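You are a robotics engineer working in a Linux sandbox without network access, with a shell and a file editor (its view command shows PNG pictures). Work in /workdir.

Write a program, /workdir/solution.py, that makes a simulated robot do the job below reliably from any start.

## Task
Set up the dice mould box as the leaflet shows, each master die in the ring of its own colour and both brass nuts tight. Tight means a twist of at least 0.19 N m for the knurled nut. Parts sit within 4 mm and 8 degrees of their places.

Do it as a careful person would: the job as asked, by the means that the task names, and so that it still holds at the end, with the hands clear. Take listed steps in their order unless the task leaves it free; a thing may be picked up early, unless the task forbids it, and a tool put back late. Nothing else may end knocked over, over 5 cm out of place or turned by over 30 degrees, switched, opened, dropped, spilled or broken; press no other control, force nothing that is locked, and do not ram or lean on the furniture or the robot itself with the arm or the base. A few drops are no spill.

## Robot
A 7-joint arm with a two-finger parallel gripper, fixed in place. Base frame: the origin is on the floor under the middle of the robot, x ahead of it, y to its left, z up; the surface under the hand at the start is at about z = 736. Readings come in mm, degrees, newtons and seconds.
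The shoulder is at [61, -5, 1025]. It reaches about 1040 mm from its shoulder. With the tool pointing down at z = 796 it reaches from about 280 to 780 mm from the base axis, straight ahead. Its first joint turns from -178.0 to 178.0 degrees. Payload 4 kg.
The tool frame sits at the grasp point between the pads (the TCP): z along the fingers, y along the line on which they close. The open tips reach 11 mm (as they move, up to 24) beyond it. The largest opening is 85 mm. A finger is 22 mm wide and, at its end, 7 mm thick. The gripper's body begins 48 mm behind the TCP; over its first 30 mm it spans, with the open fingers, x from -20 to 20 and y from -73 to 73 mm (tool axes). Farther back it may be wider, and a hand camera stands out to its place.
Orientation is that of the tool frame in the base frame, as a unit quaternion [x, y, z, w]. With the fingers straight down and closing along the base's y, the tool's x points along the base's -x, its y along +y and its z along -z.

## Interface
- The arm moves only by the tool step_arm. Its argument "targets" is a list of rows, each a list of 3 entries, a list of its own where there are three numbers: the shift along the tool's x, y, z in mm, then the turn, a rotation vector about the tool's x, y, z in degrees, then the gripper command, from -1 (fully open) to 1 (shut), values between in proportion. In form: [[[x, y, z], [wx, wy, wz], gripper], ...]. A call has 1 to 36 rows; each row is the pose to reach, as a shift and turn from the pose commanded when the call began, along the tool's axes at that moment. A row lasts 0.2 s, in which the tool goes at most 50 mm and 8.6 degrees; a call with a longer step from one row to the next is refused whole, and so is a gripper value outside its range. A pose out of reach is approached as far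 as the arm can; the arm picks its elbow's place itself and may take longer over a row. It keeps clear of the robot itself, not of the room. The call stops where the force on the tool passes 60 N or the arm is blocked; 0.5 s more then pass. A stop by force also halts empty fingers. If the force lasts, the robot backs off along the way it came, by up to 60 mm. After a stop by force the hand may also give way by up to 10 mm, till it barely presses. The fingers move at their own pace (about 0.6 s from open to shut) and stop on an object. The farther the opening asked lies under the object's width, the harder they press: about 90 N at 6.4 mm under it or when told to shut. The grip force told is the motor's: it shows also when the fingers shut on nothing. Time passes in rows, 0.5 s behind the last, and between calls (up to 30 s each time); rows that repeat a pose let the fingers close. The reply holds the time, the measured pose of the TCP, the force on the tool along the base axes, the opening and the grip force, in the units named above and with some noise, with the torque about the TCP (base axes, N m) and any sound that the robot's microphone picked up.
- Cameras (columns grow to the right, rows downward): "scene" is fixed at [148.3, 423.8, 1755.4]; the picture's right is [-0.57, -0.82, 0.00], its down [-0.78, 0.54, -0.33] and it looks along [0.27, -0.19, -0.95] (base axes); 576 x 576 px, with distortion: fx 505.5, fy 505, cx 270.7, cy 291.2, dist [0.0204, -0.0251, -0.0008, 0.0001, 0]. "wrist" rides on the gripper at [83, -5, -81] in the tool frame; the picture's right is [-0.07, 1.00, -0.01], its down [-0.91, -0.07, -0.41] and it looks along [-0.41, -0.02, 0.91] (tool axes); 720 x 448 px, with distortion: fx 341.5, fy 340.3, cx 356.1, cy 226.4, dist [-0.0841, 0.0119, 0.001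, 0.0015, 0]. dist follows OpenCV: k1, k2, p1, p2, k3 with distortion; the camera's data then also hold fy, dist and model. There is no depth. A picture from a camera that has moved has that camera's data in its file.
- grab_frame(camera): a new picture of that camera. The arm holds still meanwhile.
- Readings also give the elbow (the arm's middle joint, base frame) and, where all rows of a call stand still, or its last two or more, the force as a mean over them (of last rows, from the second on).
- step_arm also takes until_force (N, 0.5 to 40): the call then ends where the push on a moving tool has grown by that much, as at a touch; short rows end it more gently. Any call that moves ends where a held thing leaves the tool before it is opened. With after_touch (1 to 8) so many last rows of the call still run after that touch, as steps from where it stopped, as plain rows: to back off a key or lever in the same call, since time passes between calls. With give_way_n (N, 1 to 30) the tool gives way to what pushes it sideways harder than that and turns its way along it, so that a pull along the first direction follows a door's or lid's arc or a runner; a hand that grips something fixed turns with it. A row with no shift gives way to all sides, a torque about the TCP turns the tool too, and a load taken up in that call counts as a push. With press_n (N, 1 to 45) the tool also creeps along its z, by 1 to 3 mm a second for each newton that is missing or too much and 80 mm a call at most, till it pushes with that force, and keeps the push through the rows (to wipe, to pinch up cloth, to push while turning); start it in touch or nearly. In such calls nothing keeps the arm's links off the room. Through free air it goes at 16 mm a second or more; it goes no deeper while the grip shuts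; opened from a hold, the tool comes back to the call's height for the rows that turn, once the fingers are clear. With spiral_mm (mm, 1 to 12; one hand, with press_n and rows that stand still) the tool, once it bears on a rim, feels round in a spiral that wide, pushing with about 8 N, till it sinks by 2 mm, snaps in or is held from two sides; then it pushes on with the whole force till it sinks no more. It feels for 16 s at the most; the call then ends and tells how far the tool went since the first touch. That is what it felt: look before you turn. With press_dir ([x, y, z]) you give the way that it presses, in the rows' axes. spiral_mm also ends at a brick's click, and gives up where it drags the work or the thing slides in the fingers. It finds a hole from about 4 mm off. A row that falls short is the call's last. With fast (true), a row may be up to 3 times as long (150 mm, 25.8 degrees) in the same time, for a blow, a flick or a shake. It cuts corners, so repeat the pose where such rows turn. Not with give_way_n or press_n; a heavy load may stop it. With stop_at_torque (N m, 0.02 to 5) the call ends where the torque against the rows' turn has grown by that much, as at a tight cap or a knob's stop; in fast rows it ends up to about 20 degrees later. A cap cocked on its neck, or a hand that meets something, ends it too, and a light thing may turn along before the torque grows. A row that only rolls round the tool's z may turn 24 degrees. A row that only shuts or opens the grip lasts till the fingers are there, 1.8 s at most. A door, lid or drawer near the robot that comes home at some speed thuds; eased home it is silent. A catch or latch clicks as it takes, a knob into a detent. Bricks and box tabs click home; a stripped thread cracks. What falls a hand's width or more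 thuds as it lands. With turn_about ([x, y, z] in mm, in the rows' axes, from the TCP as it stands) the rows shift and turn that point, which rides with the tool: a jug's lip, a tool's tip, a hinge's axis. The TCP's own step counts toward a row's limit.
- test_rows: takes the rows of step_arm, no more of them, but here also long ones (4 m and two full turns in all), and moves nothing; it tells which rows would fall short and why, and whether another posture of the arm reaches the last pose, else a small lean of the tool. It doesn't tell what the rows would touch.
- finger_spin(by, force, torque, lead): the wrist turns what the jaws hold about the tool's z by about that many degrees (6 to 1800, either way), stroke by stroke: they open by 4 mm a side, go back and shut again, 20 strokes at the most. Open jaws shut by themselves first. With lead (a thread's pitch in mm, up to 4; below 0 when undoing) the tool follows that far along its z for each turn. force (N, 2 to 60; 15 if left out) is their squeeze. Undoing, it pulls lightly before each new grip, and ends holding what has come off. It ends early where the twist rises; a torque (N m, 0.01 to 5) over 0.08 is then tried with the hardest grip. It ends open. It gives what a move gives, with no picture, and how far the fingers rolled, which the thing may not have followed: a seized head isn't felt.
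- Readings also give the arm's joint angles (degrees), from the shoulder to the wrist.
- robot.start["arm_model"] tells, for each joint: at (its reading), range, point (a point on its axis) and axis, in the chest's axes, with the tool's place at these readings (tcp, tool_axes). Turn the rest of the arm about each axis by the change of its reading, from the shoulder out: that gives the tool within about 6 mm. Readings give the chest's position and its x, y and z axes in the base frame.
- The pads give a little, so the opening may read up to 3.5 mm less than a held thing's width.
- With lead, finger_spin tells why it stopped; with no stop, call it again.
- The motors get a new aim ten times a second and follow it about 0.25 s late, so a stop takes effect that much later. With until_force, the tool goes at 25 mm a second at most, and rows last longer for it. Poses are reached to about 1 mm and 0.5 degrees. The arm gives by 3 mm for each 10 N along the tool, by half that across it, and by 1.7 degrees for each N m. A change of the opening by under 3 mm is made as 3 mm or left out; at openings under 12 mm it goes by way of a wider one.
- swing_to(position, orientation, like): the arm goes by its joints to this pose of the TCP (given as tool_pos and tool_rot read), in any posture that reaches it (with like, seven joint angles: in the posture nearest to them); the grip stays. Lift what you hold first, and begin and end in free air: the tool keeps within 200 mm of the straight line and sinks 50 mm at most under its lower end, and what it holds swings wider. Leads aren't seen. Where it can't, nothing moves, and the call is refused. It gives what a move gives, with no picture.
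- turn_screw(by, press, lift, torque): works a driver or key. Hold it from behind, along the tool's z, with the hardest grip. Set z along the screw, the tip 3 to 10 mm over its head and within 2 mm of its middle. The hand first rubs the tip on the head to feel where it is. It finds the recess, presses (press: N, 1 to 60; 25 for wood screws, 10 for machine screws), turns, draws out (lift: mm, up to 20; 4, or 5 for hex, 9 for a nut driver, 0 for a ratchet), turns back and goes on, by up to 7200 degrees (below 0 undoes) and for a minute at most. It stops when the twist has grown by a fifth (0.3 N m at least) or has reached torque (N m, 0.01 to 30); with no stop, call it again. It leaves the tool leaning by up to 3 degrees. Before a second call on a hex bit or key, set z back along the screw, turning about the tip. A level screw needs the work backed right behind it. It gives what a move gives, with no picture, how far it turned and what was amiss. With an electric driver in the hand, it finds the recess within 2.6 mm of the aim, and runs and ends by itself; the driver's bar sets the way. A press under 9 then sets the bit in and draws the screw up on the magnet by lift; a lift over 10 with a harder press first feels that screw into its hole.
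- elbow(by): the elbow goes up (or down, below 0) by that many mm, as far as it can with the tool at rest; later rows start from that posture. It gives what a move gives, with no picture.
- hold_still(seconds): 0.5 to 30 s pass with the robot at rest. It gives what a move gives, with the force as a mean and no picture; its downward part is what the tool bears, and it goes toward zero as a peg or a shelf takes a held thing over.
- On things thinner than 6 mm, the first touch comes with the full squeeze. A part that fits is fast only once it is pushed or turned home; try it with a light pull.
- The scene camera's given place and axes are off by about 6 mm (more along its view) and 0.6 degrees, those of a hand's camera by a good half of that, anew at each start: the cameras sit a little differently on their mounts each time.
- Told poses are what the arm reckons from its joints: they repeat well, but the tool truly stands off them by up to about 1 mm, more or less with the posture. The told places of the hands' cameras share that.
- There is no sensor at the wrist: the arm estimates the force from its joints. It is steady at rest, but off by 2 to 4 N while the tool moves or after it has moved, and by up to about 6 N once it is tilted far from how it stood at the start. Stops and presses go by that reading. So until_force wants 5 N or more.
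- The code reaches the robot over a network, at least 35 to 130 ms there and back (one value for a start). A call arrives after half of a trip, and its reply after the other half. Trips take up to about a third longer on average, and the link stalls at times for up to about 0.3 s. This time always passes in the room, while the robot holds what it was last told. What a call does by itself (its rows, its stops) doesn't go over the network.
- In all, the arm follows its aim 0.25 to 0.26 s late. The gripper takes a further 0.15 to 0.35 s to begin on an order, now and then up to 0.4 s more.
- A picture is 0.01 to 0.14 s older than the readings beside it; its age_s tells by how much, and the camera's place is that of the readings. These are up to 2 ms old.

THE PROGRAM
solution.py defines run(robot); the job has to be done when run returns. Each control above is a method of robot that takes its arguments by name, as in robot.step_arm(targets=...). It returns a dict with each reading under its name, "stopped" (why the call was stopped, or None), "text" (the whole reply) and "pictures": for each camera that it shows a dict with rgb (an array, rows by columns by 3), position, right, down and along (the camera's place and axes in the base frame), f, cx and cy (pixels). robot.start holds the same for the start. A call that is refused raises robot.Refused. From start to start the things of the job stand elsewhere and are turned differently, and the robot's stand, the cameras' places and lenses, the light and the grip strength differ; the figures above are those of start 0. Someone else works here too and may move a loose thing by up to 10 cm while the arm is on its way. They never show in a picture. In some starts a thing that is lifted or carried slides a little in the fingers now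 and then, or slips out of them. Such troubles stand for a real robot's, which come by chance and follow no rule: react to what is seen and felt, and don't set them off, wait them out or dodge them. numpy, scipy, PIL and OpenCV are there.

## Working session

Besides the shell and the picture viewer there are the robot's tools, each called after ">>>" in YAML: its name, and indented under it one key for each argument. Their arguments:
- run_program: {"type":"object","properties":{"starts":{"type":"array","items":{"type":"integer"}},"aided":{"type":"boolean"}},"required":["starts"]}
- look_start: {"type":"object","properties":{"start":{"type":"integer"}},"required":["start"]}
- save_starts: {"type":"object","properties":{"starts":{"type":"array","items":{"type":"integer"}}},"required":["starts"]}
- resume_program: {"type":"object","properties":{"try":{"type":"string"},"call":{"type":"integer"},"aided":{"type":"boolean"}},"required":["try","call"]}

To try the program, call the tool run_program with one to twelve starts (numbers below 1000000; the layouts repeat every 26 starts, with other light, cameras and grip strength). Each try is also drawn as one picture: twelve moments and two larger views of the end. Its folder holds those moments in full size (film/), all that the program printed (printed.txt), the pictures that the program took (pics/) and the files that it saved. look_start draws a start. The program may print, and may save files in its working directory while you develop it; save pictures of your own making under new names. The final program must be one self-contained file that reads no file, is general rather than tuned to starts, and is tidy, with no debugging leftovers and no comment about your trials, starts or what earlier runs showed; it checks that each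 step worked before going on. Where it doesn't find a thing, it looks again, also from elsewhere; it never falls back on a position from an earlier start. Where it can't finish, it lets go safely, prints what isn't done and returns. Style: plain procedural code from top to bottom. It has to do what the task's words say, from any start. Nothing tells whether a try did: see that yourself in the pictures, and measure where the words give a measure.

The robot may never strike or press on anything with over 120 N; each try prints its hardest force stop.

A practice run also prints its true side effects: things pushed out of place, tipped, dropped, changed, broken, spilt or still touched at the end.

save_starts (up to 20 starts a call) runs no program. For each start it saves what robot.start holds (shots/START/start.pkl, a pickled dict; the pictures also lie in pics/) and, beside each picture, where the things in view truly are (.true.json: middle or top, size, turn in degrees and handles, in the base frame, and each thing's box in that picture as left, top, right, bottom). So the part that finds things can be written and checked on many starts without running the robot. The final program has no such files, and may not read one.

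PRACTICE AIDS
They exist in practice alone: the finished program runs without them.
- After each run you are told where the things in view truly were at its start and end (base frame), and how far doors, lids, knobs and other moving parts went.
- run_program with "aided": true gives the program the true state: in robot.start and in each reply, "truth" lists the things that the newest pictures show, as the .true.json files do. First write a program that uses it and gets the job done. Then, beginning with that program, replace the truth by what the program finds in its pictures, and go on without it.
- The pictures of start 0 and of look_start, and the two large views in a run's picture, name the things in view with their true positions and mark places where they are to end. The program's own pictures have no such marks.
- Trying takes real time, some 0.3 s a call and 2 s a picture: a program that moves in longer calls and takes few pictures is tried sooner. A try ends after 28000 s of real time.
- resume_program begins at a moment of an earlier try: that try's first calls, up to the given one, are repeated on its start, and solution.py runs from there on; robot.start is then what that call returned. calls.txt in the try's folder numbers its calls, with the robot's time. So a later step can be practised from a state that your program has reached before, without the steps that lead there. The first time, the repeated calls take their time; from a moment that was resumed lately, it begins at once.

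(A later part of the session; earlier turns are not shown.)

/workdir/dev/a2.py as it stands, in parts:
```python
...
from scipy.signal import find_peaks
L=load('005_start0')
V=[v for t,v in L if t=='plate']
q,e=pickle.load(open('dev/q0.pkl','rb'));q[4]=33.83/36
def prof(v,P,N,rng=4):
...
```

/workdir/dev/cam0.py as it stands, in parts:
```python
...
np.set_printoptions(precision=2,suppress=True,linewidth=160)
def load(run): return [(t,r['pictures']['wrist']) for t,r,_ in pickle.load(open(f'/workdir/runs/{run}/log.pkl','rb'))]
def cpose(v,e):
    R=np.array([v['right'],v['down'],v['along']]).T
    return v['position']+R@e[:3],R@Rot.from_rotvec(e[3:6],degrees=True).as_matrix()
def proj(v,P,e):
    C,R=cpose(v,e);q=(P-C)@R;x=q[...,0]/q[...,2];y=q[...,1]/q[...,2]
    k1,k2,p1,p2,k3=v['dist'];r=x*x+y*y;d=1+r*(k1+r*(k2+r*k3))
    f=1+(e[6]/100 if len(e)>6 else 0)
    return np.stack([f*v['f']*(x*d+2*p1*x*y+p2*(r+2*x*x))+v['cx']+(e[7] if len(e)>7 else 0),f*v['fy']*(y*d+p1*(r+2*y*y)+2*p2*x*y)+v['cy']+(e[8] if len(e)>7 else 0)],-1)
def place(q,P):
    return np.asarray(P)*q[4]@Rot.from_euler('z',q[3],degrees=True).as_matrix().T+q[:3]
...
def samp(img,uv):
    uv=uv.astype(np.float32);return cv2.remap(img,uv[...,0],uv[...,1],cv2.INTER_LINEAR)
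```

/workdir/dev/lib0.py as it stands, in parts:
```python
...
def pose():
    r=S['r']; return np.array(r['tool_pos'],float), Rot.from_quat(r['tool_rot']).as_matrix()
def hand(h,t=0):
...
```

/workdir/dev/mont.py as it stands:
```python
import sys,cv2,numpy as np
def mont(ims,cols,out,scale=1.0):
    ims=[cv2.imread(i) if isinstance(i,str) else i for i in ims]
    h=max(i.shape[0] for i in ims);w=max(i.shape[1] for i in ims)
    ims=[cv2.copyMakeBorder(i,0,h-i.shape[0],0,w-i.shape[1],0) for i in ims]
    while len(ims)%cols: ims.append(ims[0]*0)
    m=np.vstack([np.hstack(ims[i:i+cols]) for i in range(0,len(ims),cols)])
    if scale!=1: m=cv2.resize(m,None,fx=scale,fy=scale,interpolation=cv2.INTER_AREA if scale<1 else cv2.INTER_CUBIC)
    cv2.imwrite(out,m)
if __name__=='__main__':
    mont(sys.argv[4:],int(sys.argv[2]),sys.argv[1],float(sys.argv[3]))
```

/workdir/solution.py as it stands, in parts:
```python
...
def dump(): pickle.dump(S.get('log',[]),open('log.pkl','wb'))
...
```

View /workdir/m1.png

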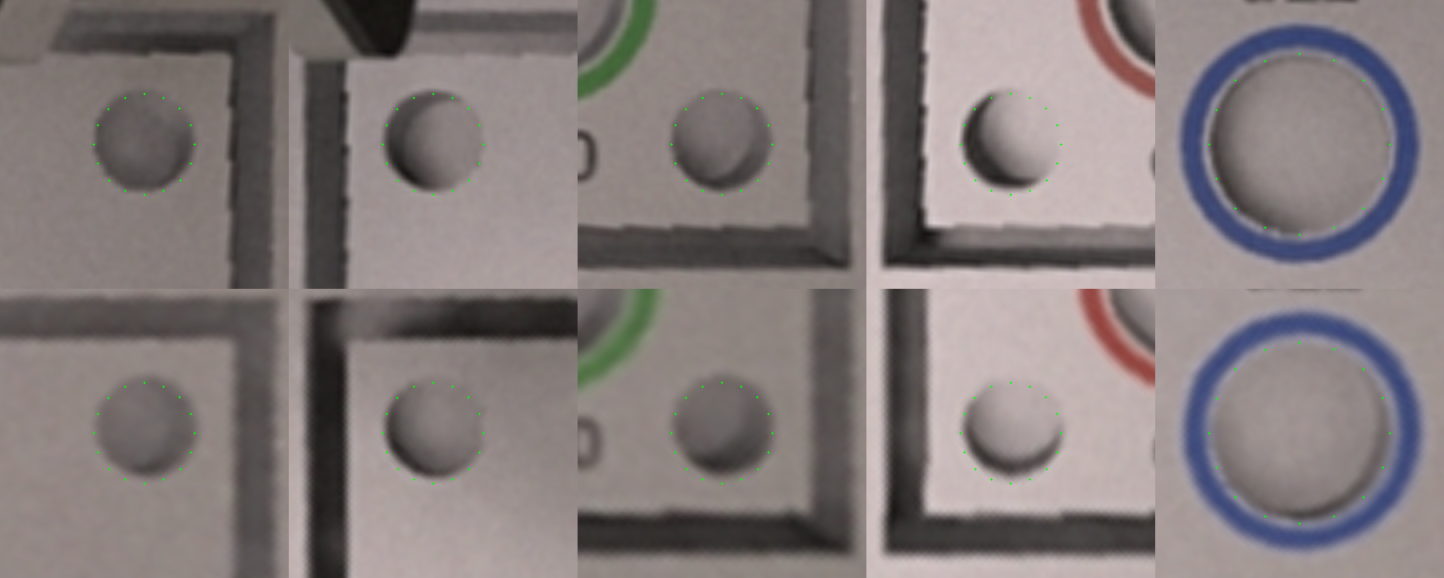

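View /workdir/m2.png

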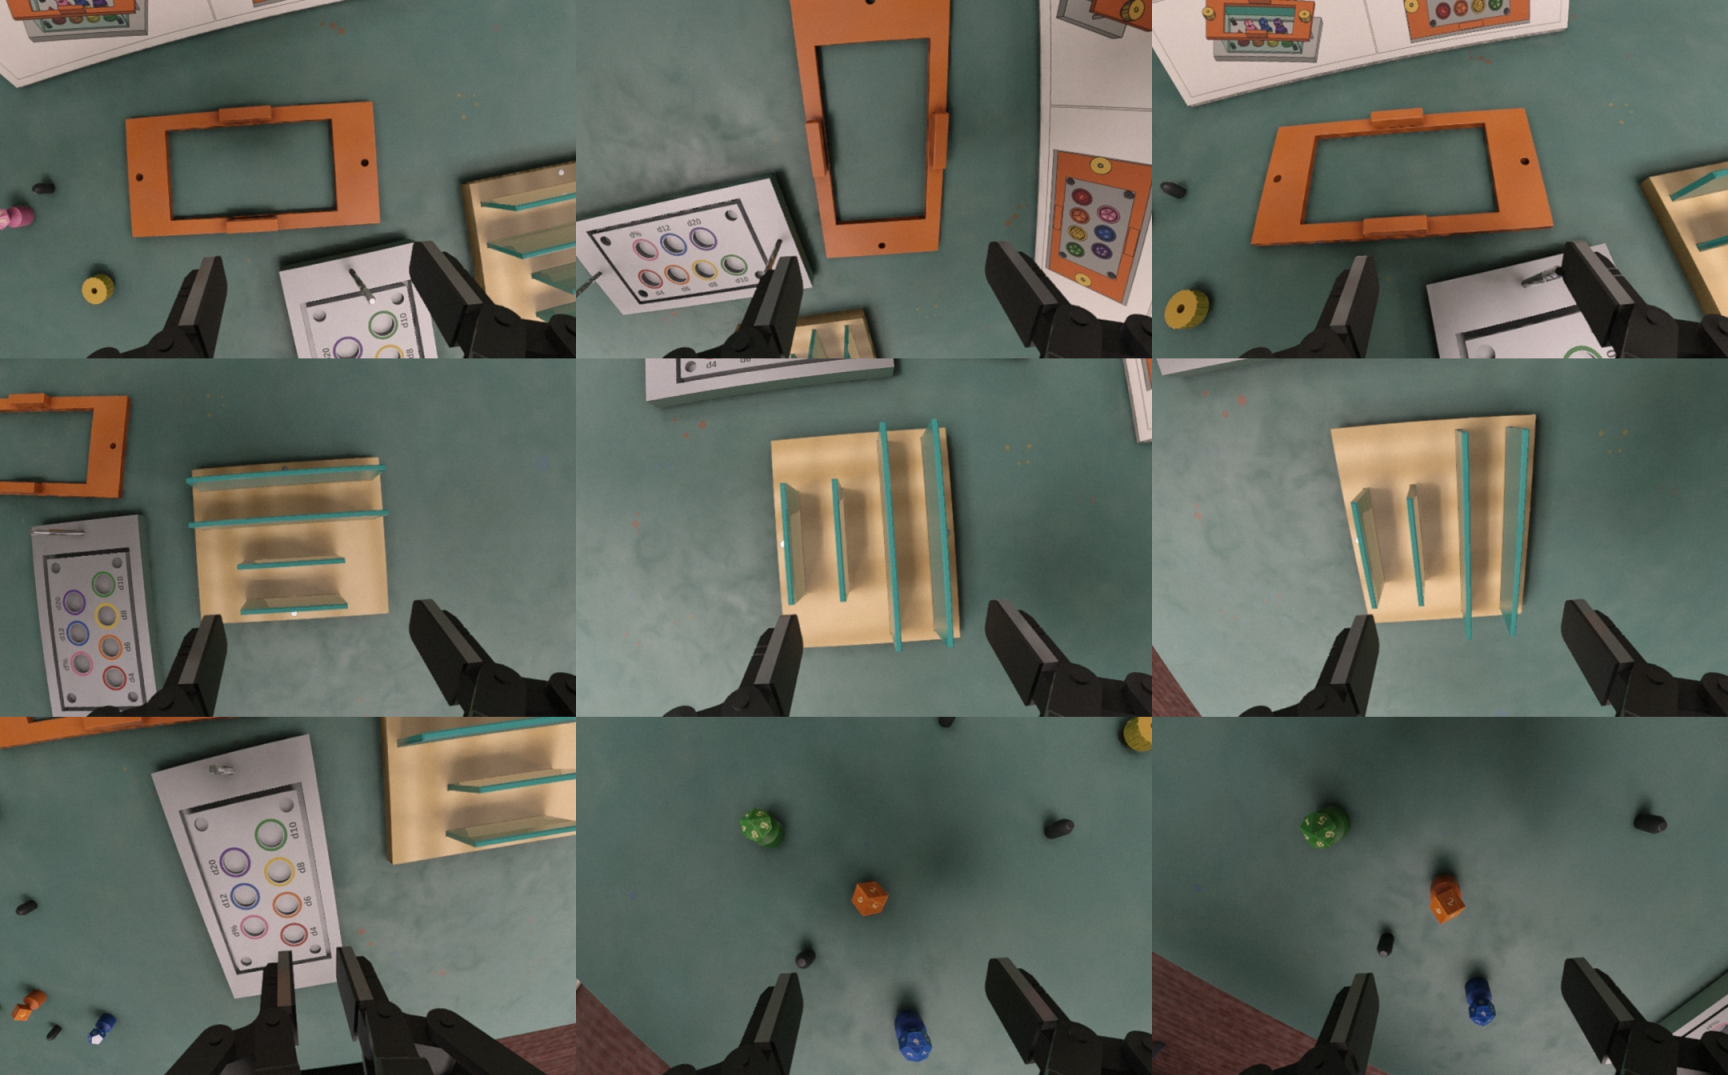

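```bash
cd /workdir; cat > dev/a3.py <<'EOF'
from cam0 import *
import json,glob
from scipy.ndimage import gaussian_filter1d as gf
L=load('005_start0')
q,e=pickle.load(open('dev/q0.pkl','rb'));s0=33.83/36
def old(n):
    v=json.load(open(f'runs/004_start0/pics/{n:03d}_wrist.json'));v={k:np.array(a) for k,a in v.items()};v['rgb']=cv2.imread(f'runs/004_start0/pics/{n:03d}_wrist.png')[...,::-1].copy();return v
def rect(cx,cy,hx,hy,z,k=16):
    c=np.array([[hx,hy],[-hx,hy],[-hx,-hy],[hx,-hy],[hx,hy]])+[cx,cy];t=np.linspace(.06,.94,k)[:,None]
    P=np.concatenate([c[i]*(1-t)+c[i+1]*t for i in range(4)]);T=np.repeat(np.sign(np.diff(c,axis=0)),k,0)
    return np.c_[P,P[:,0]*0+z,T,T[:,0]*0]
def circ(cx,cy,r,z,k=24):
    a=np.linspace(0,2*np.pi,k,endpoint=False);return np.c_[cx+r*np.cos(a),cy+r*np.sin(a),a*0+z,-np.sin(a),np.cos(a),a*0]
def fit(V,model,x,rs=(6,3,2,2)):
    x=np.array(x,float)
    for rng in rs:
        obs=[];qq,M=model(x)
        for v in V:
            uv=proj(v,place(qq,M[:,:3]),e);t=proj(v,place(qq,M[:,:3]+.1*M[:,3:]),e)-uv;n=np.c_[t[:,1],-t[:,0]];n/=np.linalg.norm(n,axis=1)[:,None]
            s=np.arange(-rng-2,rng+2.01,.1);I=samp(v['rgb'].astype(np.float32),uv[:,None]+n[:,None]*s[:,None])
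            g=np.linalg.norm(gf(I,6,axis=1,order=1),axis=-1)[:,20:-20]*10;k=g.argmax(1);ok=(k>0)&(k<g.shape[1]-1)&(g.max(1)>4)&((uv>5)&(uv<[715,443])).all(1)
            obs.append((v,uv+n*s[20+k][:,None],n*ok[:,None]))
        def res(x):
            qq,M=model(x);return np.concatenate([((proj(v,place(qq,M[:,:3]),e)-m)*n).sum(1) for v,m,n in obs])
        o=least_squares(res,x,loss='cauchy',f_scale=.5);x=o.x
    print(x,np.median(abs(o.fun[o.fun!=0])).round(2));return x
def draw(v,qq,P,pad=12,z=5):
    uv=proj(v,place(qq,P),e);a=np.maximum(uv.min(0)-pad,0).astype(int);b=(uv.max(0)+pad).astype(int)
    z=400/max(b-a)
    im=cv2.resize(v['rgb'][a[1]:b[1],a[0]:b[0],::-1],None,fx=z,fy=z,interpolation=cv2.INTER_CUBIC)
    for p in (uv-a+.5)*z-.5: cv2.circle(im,tuple(np.round(p).astype(int).tolist()),1,(255,255,255),-1)
    return im
if __name__=='__main__':
    F=[v for t,v in L if t=='frame']+[old(9),old(11)]
    def fm(x): return np.r_[x[:4],s0],np.r_[rect(0,0,x[4],x[5],0),rect(0,0,x[6],x[7],0),circ(x[8],0,x[9],0),circ(-x[8],0,x[9],0)]
    xf=fit(F,fm,[691.3,235,744,-90,128,62,85,47,114,3.5])
    def lm(x): return np.r_[xf[:4],s0],np.r_[rect(0,x[0],x[1],x[2],x[3]),rect(0,-x[0],x[1],x[2],x[3])]
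    xl=fit(F,lm,[54,25,5,13],(3,2,2))
    R=[v for t,v in L if t=='rack']+[old(20),old(25)]
    def wm(x): return np.r_[x[:4],s0],np.r_[rect(0,-1.5*x[4],x[5],x[7],0),rect(0,-.5*x[4],x[5],x[7],0),rect(0,.5*x[4],x[6],x[7],0),rect(0,1.5*x[4],x[6],x[7],0)]
    xw=fit(R,wm,[597,-70.5,793,-83,42,49.5,92.5,2.5],(3,2,2))
    def rm(x): return np.r_[xw[:4],s0],rect(*x)
    fit(R,rm,[0,0,100,85,-42],(10,5,3,2))
    def nm(x): return np.r_[x[:3],0,s0],np.r_[circ(0,0,x[3],0),circ(0,0,x[4],0)]
    xn=fit([old(9),old(11),old(41),old(37),F[0],F[3]],nm,[587.5,391,755,16,3.3],(4,2,2))
    ims=[draw(F[3],lm(xl)[0],np.r_[lm(xl)[1][64:,:3],rect(0,-xl[0],xl[1],xl[2],0)[:,:3]])]
    ims+=[draw(old(41),fm(xf)[0],np.array([[x,y,z] for x,y in [(-xf[4],-xf[5]),(-xf[4]+30,-xf[5])] for z in (0,-2,-4,-6,-8,-10)]))]
    rev=lambda pr:np.concatenate([circ(0,0,r,z)[:,:3] for r,z in pr])
    ims+=[draw(old(39),np.r_[430.5,598,736.7,0,s0],rev([(16,19),(16,7),(9,0)]))]
    ims+=[draw(old(39),np.r_[488.5,498,736.7,0,s0],rev([(6,0),(6,14),(3,22)]))]
    ims+=[draw(old(39),np.r_[553.5,570,736.7,0,s0],rev([(11,0),(11,14),(0,35)]))]
    ims+=[draw(old(34),np.r_[358.5,444,736.7,0,s0],rev([(11,0),(11,14),(0,44)]))]
    ims+=[draw(old(39),np.r_[619.5,535,736.7,0,s0],rev([(11,0),(11,14),(0,43)]))]
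    q[4]=s0;q[:3]=place(q,[-.1,.5,0]);print(q)
    ims+=[draw(old(7),q,rev([(3,0),(3,66)])+[-114,0,0])]
    mont(ims,4,'m1.png')
    import pickle
    for i in range(26):
        s=pickle.load(open(f'shots/{i}/start.pkl','rb'));c=s['pictures']['scene'];a=c['position']+c['along']*(740-c['position'][2])/c['along'][2]
        T=np.array([t['centre'] for t in json.load(open(f'shots/{i}/pics/000_scene.true.json'))['things']]);A=np.degrees(np.arctan2(T[:,1],T[:,0]-60));r=np.hypot(T[:,0]-60,T[:,1])
        print(i,np.add(s['arm_model']['point'][0],s['chest position']).round(),np.round(s['tool_pos']),int(np.degrees(np.arctan2(a[1],a[0]-60))),int(A.min()),int(A.max()),int(r.min()),int(r.max()),int(r[-1]))
EOF
python3 dev/a3.py
```

```text
[691.88 235.94 743.93 -90.42 125.9   60.87  83.96  45.89 113.95   3.74] 0.2
[53.98 24.71  5.79 11.55] 0.2
[597.06 -69.67 791.74 -83.4   41.96  49.49  92.97   2.37] 0.3
[ -0.14  -0.11 102.22  85.11 -43.22] 0.2
[587.39 392.4  754.55  13.82   3.1 ] 0.49
[488.03 134.54 753.67   8.1    0.94]
0 [ 60.   0. 897.] [ 532. -111. 1005.] 30 -9 62 441 796 599
1 [ 60.   0. 897.] [ 422.  180. 1055.] -3 -28 49 338 781 657
2 [ 60.   0. 896.] [ 238. -394. 1018.] -68 -89 -17 414 796 737
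3 [ 60.   0. 896.] [ 253.  343. 1026.] 13 -16 54 291 792 633
4 [ 60.   0. 896.] [ 458.   36. 1046.] 19 -17 57 361 774 600
5 [ 60.   0. 896.] [ 228.  400. 1021.] 12 -11 53 380 800 643
6 [ 60.  -0. 896.] [ 460.    2. 1042.] 30 -5 53 403 867 571
7 [ 60.  -0. 897.] [ 418. -143. 1079.] 17 -13 55 440 846 575
8 [ 60.  -0. 896.] [ 470. -273. 1061.] 17 -15 47 462 873 626
9 [ 60.  -0. 896.] [ 458.  -44. 1077.] 26 -12 50 456 826 572
10 [ 60.   0. 896.] [ 258.  381. 1041.] 17 -18 49 483 925 601
11 [ 60.   0. 896.] [ 474. -265. 1028.] 7 -24 41 363 811 585
12 [ 60.  -0. 896.] [ 308.  341. 1095.] 17 -23 53 397 817 641
13 [ 60.  -0. 896.] [ 476.  261. 1058.] 16 -21 48 364 803 636
14 [ 60.   0. 896.] [ 457.  -10. 1080.] 22 -15 60 384 866 630
15 [ 60.   0. 896.] [ 438.  114. 1102.] 16 -21 60 413 788 613
16 [ 60.   0. 897.] [ 505. -200. 1033.] 15 -28 40 358 858 608
17 [ 60.  -0. 896.] [ 468.    9. 1027.] 13 -24 51 422 778 613
18 [ 60.   0. 897.] [ 248.  383. 1074.] 18 -20 51 415 885 596
19 [ 60.   0. 897.] [ 263.  377. 1038.] 25 -9 51 340 853 595
20 [ 60.  -0. 897.] [ 340.  309. 1049.] 27 -6 65 353 867 555
21 [ 60.  -0. 896.] [ 449. -120. 1036.] 0 -28 42 368 853 603
22 [ 60.  -0. 897.] [ 325. -326. 1110.] -67 -90 -26 467 809 757
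23 [ 60.   0. 897.] [ 248. -357. 1041.] -61 -97 -22 350 824 600
24 [ 60.   0. 896.] [ 421.  277. 1082.] 16 -16 54 358 873 645
25 [ 60.   0. 897.] [ 540.   59. 1000.] -2 -32 42 361 818 664
```

View /workdir/m1.png

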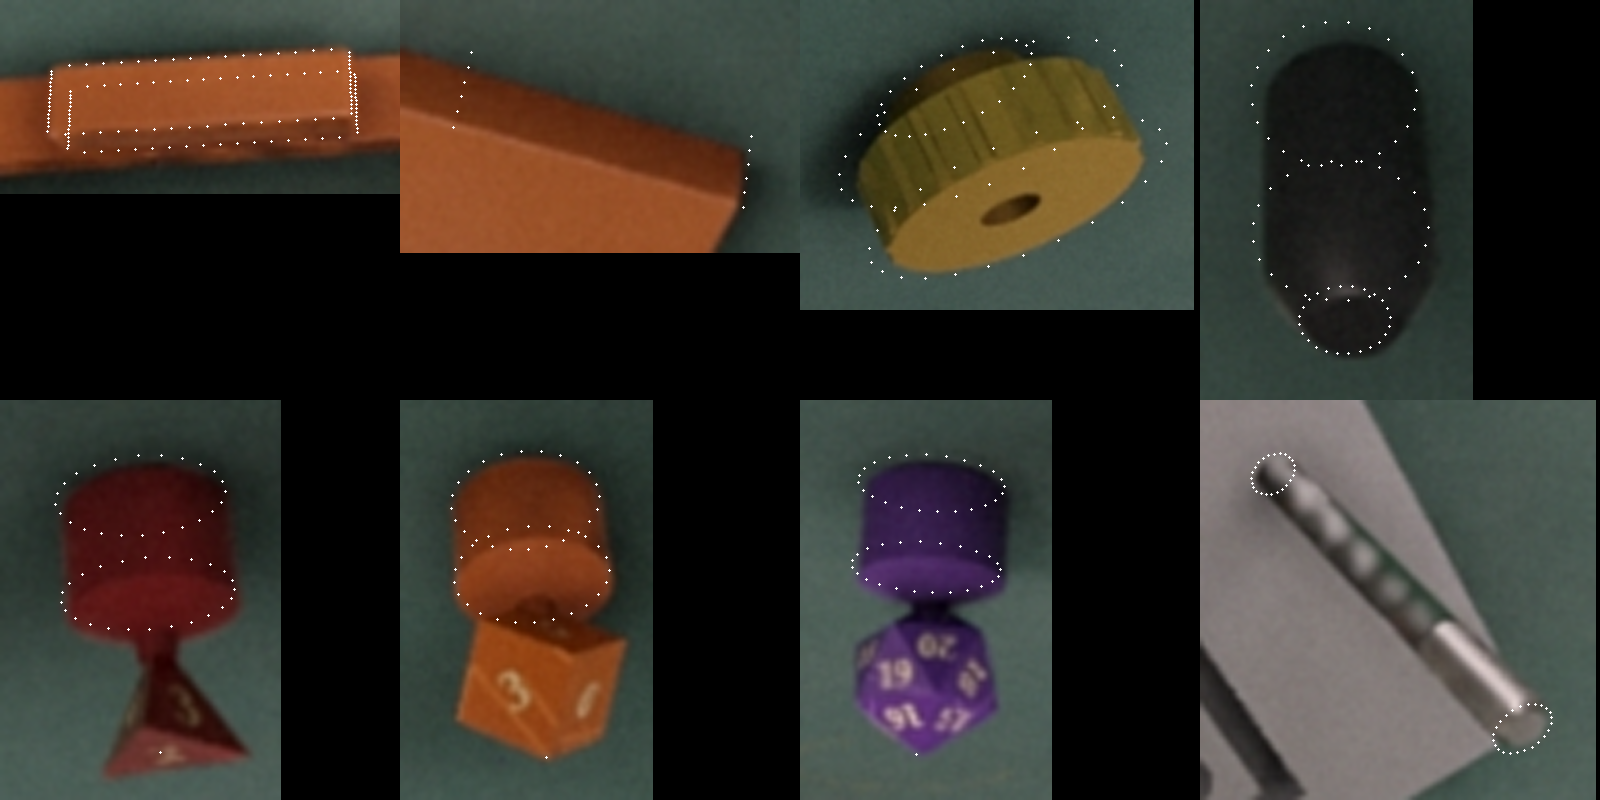

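```bash
cd /workdir; mkdir -p src; cat > src/a_head.py <<'EOF'
"""Sets up the dice mould box: dice, register cones, walls, clamp frame, nuts.

Lengths are in mm and angles in degrees. The kit's measures are nominal; its
scale, all places and the hand camera's mounting error are measured on the spot.
"""
import cv2
import numpy as np
from scipy.ndimage import gaussian_filter1d
from scipy.optimize import least_squares, linear_sum_assignment
from scipy.spatial.transform import Rotation

UP = np.array([0.0, 0.0, 1.0])
arm = {}   # the last reading, the commanded pose and opening, the arm's measures
kit = {}   # what is known of the things on the table
EOF
cat > src/b_motion.py <<'EOF'


# ---------------------------------------------------------------- the arm

def wrap(angle, period=360):
    return (angle + period / 2) % period - period / 2


def turn(rotvec):
    return cv2.Rodrigues(np.radians(np.asarray(rotvec, float)))[0]


def along(heading):
    return turn([0, 0, heading])[:, 0]


def hand(heading, tilt=0.0):
    """Tool axes with the camera on the side of heading and the fingers swung that way by tilt."""
    return turn([0, 0, heading]) @ turn([0, -tilt, 0]) @ np.diag([1.0, -1.0, -1.0])


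def bearing(point):
    offset = np.asarray(point) - arm["shoulder"]
    return np.degrees(np.arctan2(offset[1], offset[0]))


def tool_pose():
    reading = arm["reading"]
    return np.array(reading["tool_pos"], float), Rotation.from_quat(reading["tool_rot"]).as_matrix()


def tip_reach(opening):
    """How far the finger tips stand beyond the TCP."""
    return np.sqrt(57.0 ** 2 - (opening / 2 - 6) ** 2) - 33


def learn_arm(start):
    model = start["arm_model"]
    points = np.array(model["point"]) + start["chest position"]
    chain = np.array([points[1], points[3], points[5], np.add(model["tcp"], start["chest position"])])
    arm.update(reading=start, opening=85.0, mount_error=np.zeros(6), limits=np.array(model["range"]),
               shoulder=np.r_[points[0, :2], points[1, 2]], links=np.linalg.norm(np.diff(chain, axis=0), axis=1))
    arm["aim"] = position, axes = tool_pose()
    picture = start["pictures"]["wrist"]
    arm["camera"] = axes.T @ (picture["position"] - position)
    arm["camera_axes"] = axes.T @ np.array([picture["right"], picture["down"], picture["along"]]).T


def posture(position, axes, spare=8):
    """Elbow-up joint angles for a tool pose, or None if it is out of easy reach."""
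    upper, fore, palm = arm["links"]
    wrist = position - palm * axes[:, 2]
    offset = wrist - arm["shoulder"]
    span = np.linalg.norm(offset)
    if not abs(upper - fore) + spare < span < upper + fore - spare:
        return None
    elbow = np.arccos((span ** 2 - upper ** 2 - fore ** 2) / (2 * upper * fore))
    lean = np.arccos(offset[2] / span) - np.arctan2(fore * np.sin(elbow), upper + fore * np.cos(elbow))
    forearm = turn([0, 0, bearing(wrist)]) @ turn([0, np.degrees(lean + elbow), 0])
    rest = forearm.T @ axes @ turn([0, 0, 180])
    joints = np.r_[bearing(wrist), np.degrees([lean, 0, elbow, -np.arctan2(rest[1, 2], rest[0, 2]),
                                               np.arccos(rest[2, 2]), -np.arctan2(rest[2, 1], -rest[2, 0])])]
    inside = (joints > arm["limits"][:, 0] + 4) & (joints < arm["limits"][:, 1] - 4)
    return joints if inside.all() and joints[5] > 12 and abs(joints[6]) < 160 else None


def follow(robot, poses, **options):
    """One step_arm call through poses given in the base frame; True if it ran to its last row."""
    position, axes = arm["aim"]
    grip = float(np.clip(1 - arm["opening"] / 42.5, -1, 1))
    rows = [[(axes.T @ (p - position)).tolist(), Rotation.from_matrix(axes.T @ r).as_rotvec(degrees=True).tolist(), grip]
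            for p, r in poses]
    arm["reading"] = robot.step_arm(targets=rows, **options)
    arrived = not arm["reading"]["stopped"] and "press_n" not in options and "out of reach" not in arm["reading"]["text"]
    arm["aim"] = poses[-1] if arrived else tool_pose()
    return arrived


def glide(robot, position, axes=None, pace=30.0, **options):
    """Straight move, by pace mm a row."""
    origin, old_axes = arm["aim"]
    shift = np.asarray(position, float) - origin
    twist = np.zeros(3) if axes is None else Rotation.from_matrix(old_axes.T @ axes).as_rotvec(degrees=True)
    count = int(max(np.linalg.norm(shift) / pace, np.linalg.norm(twist) / 8)) + 1
    poses = [(origin + shift * part, old_axes @ turn(twist * part)) for part in np.arange(1, count + 1) / count]
    return all(follow(robot, poses[first:first + 36], **options) for first in range(0, count, 36))


def set_jaws(robot, opening):
    arm["opening"] = opening
    follow(robot, [arm["aim"]])
    return arm["reading"]["gripper_width"]


def swing(robot, position, axes):
    """Move by the joints, into the elbow-up posture."""
    arm["reading"] = robot.swing_to(position=position.tolist(), orientation=Rotation.from_matrix(axes).as_quat().tolist(),
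                                    like=posture(position, axes, 2).tolist())
    arrived = not arm["reading"]["stopped"]
    arm["aim"] = (position, axes) if arrived else tool_pose()
    return arrived
EOF
cat src/a_head.py src/b_motion.py > solution.py; cat >> solution.py <<'EOF'
import pickle,time
LOG=[]
def snap(robot,tag):
    r=robot.grab_frame(camera='wrist');LOG.append((tag,r,arm['reading']));return r
def run(robot):
    learn_arm(robot.start)
    c=robot.start['pictures']['scene'];a=bearing(c['position']+c['along']*(740-c['position'][2])/c['along'][2])
    T=list(robot.start['truth'])
    for d in (-39,-13,13,39):
        t=time.time()
        swing(robot,arm['shoulder']+along(a+d)*430+UP*175,hand(a+d,33));t1=time.time();snap(robot,'sweep')
        print(arm['reading']['clock'],arm['reading']['joint angles'],round(t1-t,1),round(time.time()-t1,1))
    pl=[t for t in T if t['name']=='mould plate'][0];P=np.r_[pl['centre'][:2],pl['foot_top_z'][0]+17];b=bearing(P)
    for h,t,d in [(0,10,270),(-110,20,200),(-50,-5,220),(60,30,220),(130,0,200)]:
        R=hand(b+h,t);p=P-R@(arm['camera']+arm['camera_axes'][:,2]*d)
        swing(robot,p,R);snap(robot,'plate')
    for n in ('ten-sided master die','register cone','eight-sided master die'):
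        th=[t for t in T if t['name']==n]
        if not th: continue
        P=np.array(th[0]['centre']);b=bearing(P)
        for t in range(0,60,5):
            R=hand(b,t);p=P+UP*70
            if posture(p,R,15) is not None: break
        glide(robot,arm['aim'][0]-along(bearing(arm['aim'][0]))*40+UP*(900-arm['aim'][0][2]))
        swing(robot,p+UP*70-along(b)*40,R);glide(robot,p);snap(robot,n)
    pickle.dump(LOG,open('log.pkl','wb'))
    print(arm['camera'].round(),arm['camera_axes'][:,2].round(2),robot.start['pictures']['wrist']['f'])
EOF
python3 - <<'EOF'
import pickle,numpy as np
from scipy.spatial.transform import Rotation as R
A=[]
for i in range(26):
    s=pickle.load(open(f'/workdir/shots/{i}/start.pkl','rb'));c=s['pictures']['wrist'];M=R.from_quat(s['tool_rot']).as_matrix()
    A.append(np.r_[M.T@(c['position']-s['tool_pos']),M.T@c['along'],(M.T@c['right'])[0],c['f'],c['cx'],c['cy'],c['dist'][0],c['rgb'].shape[:2],c['model']=='radial'])
np.set_printoptions(precision=2,suppress=True,linewidth=160);print(np.min(A,0));print(np.max(A,0))
EOF
```

```text
[ 74.7   -5.53 -85.59  -0.5   -0.06   0.86  -0.1  321.1  338.9  210.7   -0.12 448.   720.     1.  ]
[ 85.2    5.7  -78.5   -0.35   0.06   0.94   0.09 428.   381.6  227.5   -0.05 448.   720.     1.  ]
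```

>>> run_program:
  starts: [1,2]
  aided: true

```text
start 1: the program ran to its end; ended at 66 s after 30 calls; force stops 0; side effects: none; picture: runs/007_start1/film.png
truly, at the start (base frame, mm): mould plate middle [498.0, -50.0, 771.0], turned -156.0 degrees; four-sided master die middle [663.0, 188.0, 747.0], turned -131.0 degrees; six-sided master die middle [365.0, 147.0, 752.0], turned -20.0 degrees; eight-sided master die middle [531.0, 429.0, 751.0], turned 146.0 degrees; ten-sided master die middle [761.0, 202.0, 750.0], turned -16.0 degrees; percentile master die middle [805.0, 235.0, 750.0], turned 70.0 degrees; twelve-sided master die middle [585.0, 253.0, 751.0], turned 168.0 degrees; twenty-sided master die middle [746.0, 242.0, 751.0], turned -28.0 degrees; register cone middle [613.0, 311.0, 741.0], turned -96.0 degrees; register cone middle [465.0, 131.0, 741.0], turned -134.0 degrees; register cone middle [737.0, 303.0, 741.0], turned -8.0 degrees; register cone middle [497.0, 516.0, 741.0], turned -107.0 degrees; short mould wall middle [548.0, -260.0, 761.0], turned -86.0 degrees; short mould wall middle [588.0, -257.0, 761.0], turned -86.0 degrees; long mould wall middle [628.0, -254.0, 761.0], turned -86.0 degrees; long mould wall middle [668.0, -251.0, 761.0], turned -86.0 degrees
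truly, at the end (base frame, mm): mould plate middle [498.0, -50.0, 771.0], turned -156.0 degrees; four-sided master die middle [663.0, 188.0, 747.0], turned -131.0 degrees; six-sided master die middle [365.0, 147.0, 752.0], turned -20.0 degrees; eight-sided master die middle [531.0, 429.0, 751.0], turned 146.0 degrees; ten-sided master die middle [761.0, 202.0, 750.0], turned -16.0 degrees; percentile master die middle [805.0, 235.0, 750.0], turned 70.0 degrees; twelve-sided master die middle [585.0, 253.0, 751.0], turned 168.0 degrees; twenty-sided master die middle [746.0, 242.0, 751.0], turned -28.0 degrees; register cone middle [613.0, 311.0, 741.0], turned -96.0 degrees; register cone middle [465.0, 131.0, 741.0], turned -134.0 degrees; register cone middle [737.0, 303.0, 741.0], turned -8.0 degrees; register cone middle [497.0, 516.0, 741.0], turned -107.0 degrees; short mould wall middle [548.0, -260.0, 761.0], turned -86.0 degrees; short mould wall middle [588.0, -257.0, 761.0], turned -86.0 degrees; long mould wall middle [628.0, -254.0, 761.0], turned -86.0 degrees; long mould wall middle [668.0, -251.0, 761.0], turned -86.0 degrees
8.0 [-41.7, -7.2, 0.5, 94.0, 0.2, 60.2, -0.1] 3.5 1.0
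10.1 [-16.0, -7.1, 0.2, 94.0, 0.2, 60.2, -0.1] 0.9 0.7
12.8 [8.3, -7.1, -0.9, 93.9, -0.5, 60.1, 0.6] 1.2 0.7
14.7 [34.0, -6.9, -1.3, 93.7, -0.2, 60.5, 0.2] 0.9 0.9
[ 80.   4. -79.] [-0.5  -0.01  0.87] 368.8

start 2: the program ran to its end; ended at 58 s after 30 calls; force stops 0; side effects: none; picture: runs/007_start2/film.png
truly, at the start (base frame, mm): mould plate middle [299.0, -521.0, 771.0], turned -137.0 degrees; four-sided master die middle [323.0, -321.0, 748.0], turned -157.0 degrees; six-sided master die middle [694.0, -330.0, 753.0], turned 176.0 degrees; eight-sided master die middle [587.0, -280.0, 752.0], turned 119.0 degrees; ten-sided master die middle [424.0, -394.0, 751.0], turned 71.0 degrees; percentile master die middle [535.0, -253.0, 751.0], turned 152.0 degrees; twelve-sided master die middle [179.0, -468.0, 751.0], turned 174.0 degrees; twenty-sided master die middle [570.0, -156.0, 752.0], turned 155.0 degrees; register cone middle [562.0, -469.0, 742.0], turned 83.0 degrees; register cone middle [634.0, -552.0, 742.0], turned 167.0 degrees; register cone middle [442.0, -327.0, 742.0], turned 64.0 degrees; register cone middle [373.0, -280.0, 742.0], turned -165.0 degrees; short mould wall middle [62.0, -641.0, 762.0], turned -142.0 degrees; short mould wall middle [87.0, -672.0, 762.0], turned -142.0 degrees; long mould wall middle [111.0, -703.0, 762.0], turned -142.0 degrees; long mould wall middle [136.0, -734.0, 762.0], turned -142.0 degrees
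truly, at the end (base frame, mm): mould plate middle [299.0, -521.0, 771.0], turned -137.0 degrees; four-sided master die middle [323.0, -321.0, 748.0], turned -157.0 degrees; eight-sided master die middle [587.0, -280.0, 752.0], turned 119.0 degrees; ten-sided master die middle [424.0, -394.0, 751.0], turned 71.0 degrees; percentile master die middle [535.0, -253.0, 751.0], turned 152.0 degrees; twelve-sided master die middle [179.0, -468.0, 751.0], turned 174.0 degrees; register cone middle [562.0, -469.0, 742.0], turned 83.0 degrees; register cone middle [634.0, -552.0, 742.0], turned 167.0 degrees; register cone middle [442.0, -327.0, 742.0], turned 64.0 degrees; register cone middle [373.0, -280.0, 742.0], turned -165.0 degrees; short mould wall middle [62.0, -641.0, 762.0], turned -142.0 degrees; short mould wall middle [87.0, -672.0, 762.0], turned -142.0 degrees; long mould wall middle [111.0, -703.0, 762.0], turned -142.0 degrees; long mould wall middle [136.0, -734.0, 762.0], turned -142.0 degrees; clamp frame middle [448.0, -648.0, 741.0], turned -136.0 degrees; knurled nut middle [513.0, -360.0, 741.0], turned -46.0 degrees
6.5 [-104.0, -7.4, 3.2, 94.3, 0.4, 59.9, -0.1] 2.8 0.9
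8.4 [-79.3, -7.1, 1.7, 93.9, 0.6, 60.2, -0.2] 0.9 0.7
10.3 [-55.7, -7.2, -0.5, 94.1, 0.3, 60.1, -0.2] 0.9 0.9
12.3 [-29.2, -7.2, 0.2, 94.1, 0.2, 60.1, 0.1] 1.0 0.9
[ 75.  -5. -80.] [-0.5   0.02  0.86] 406.2
```

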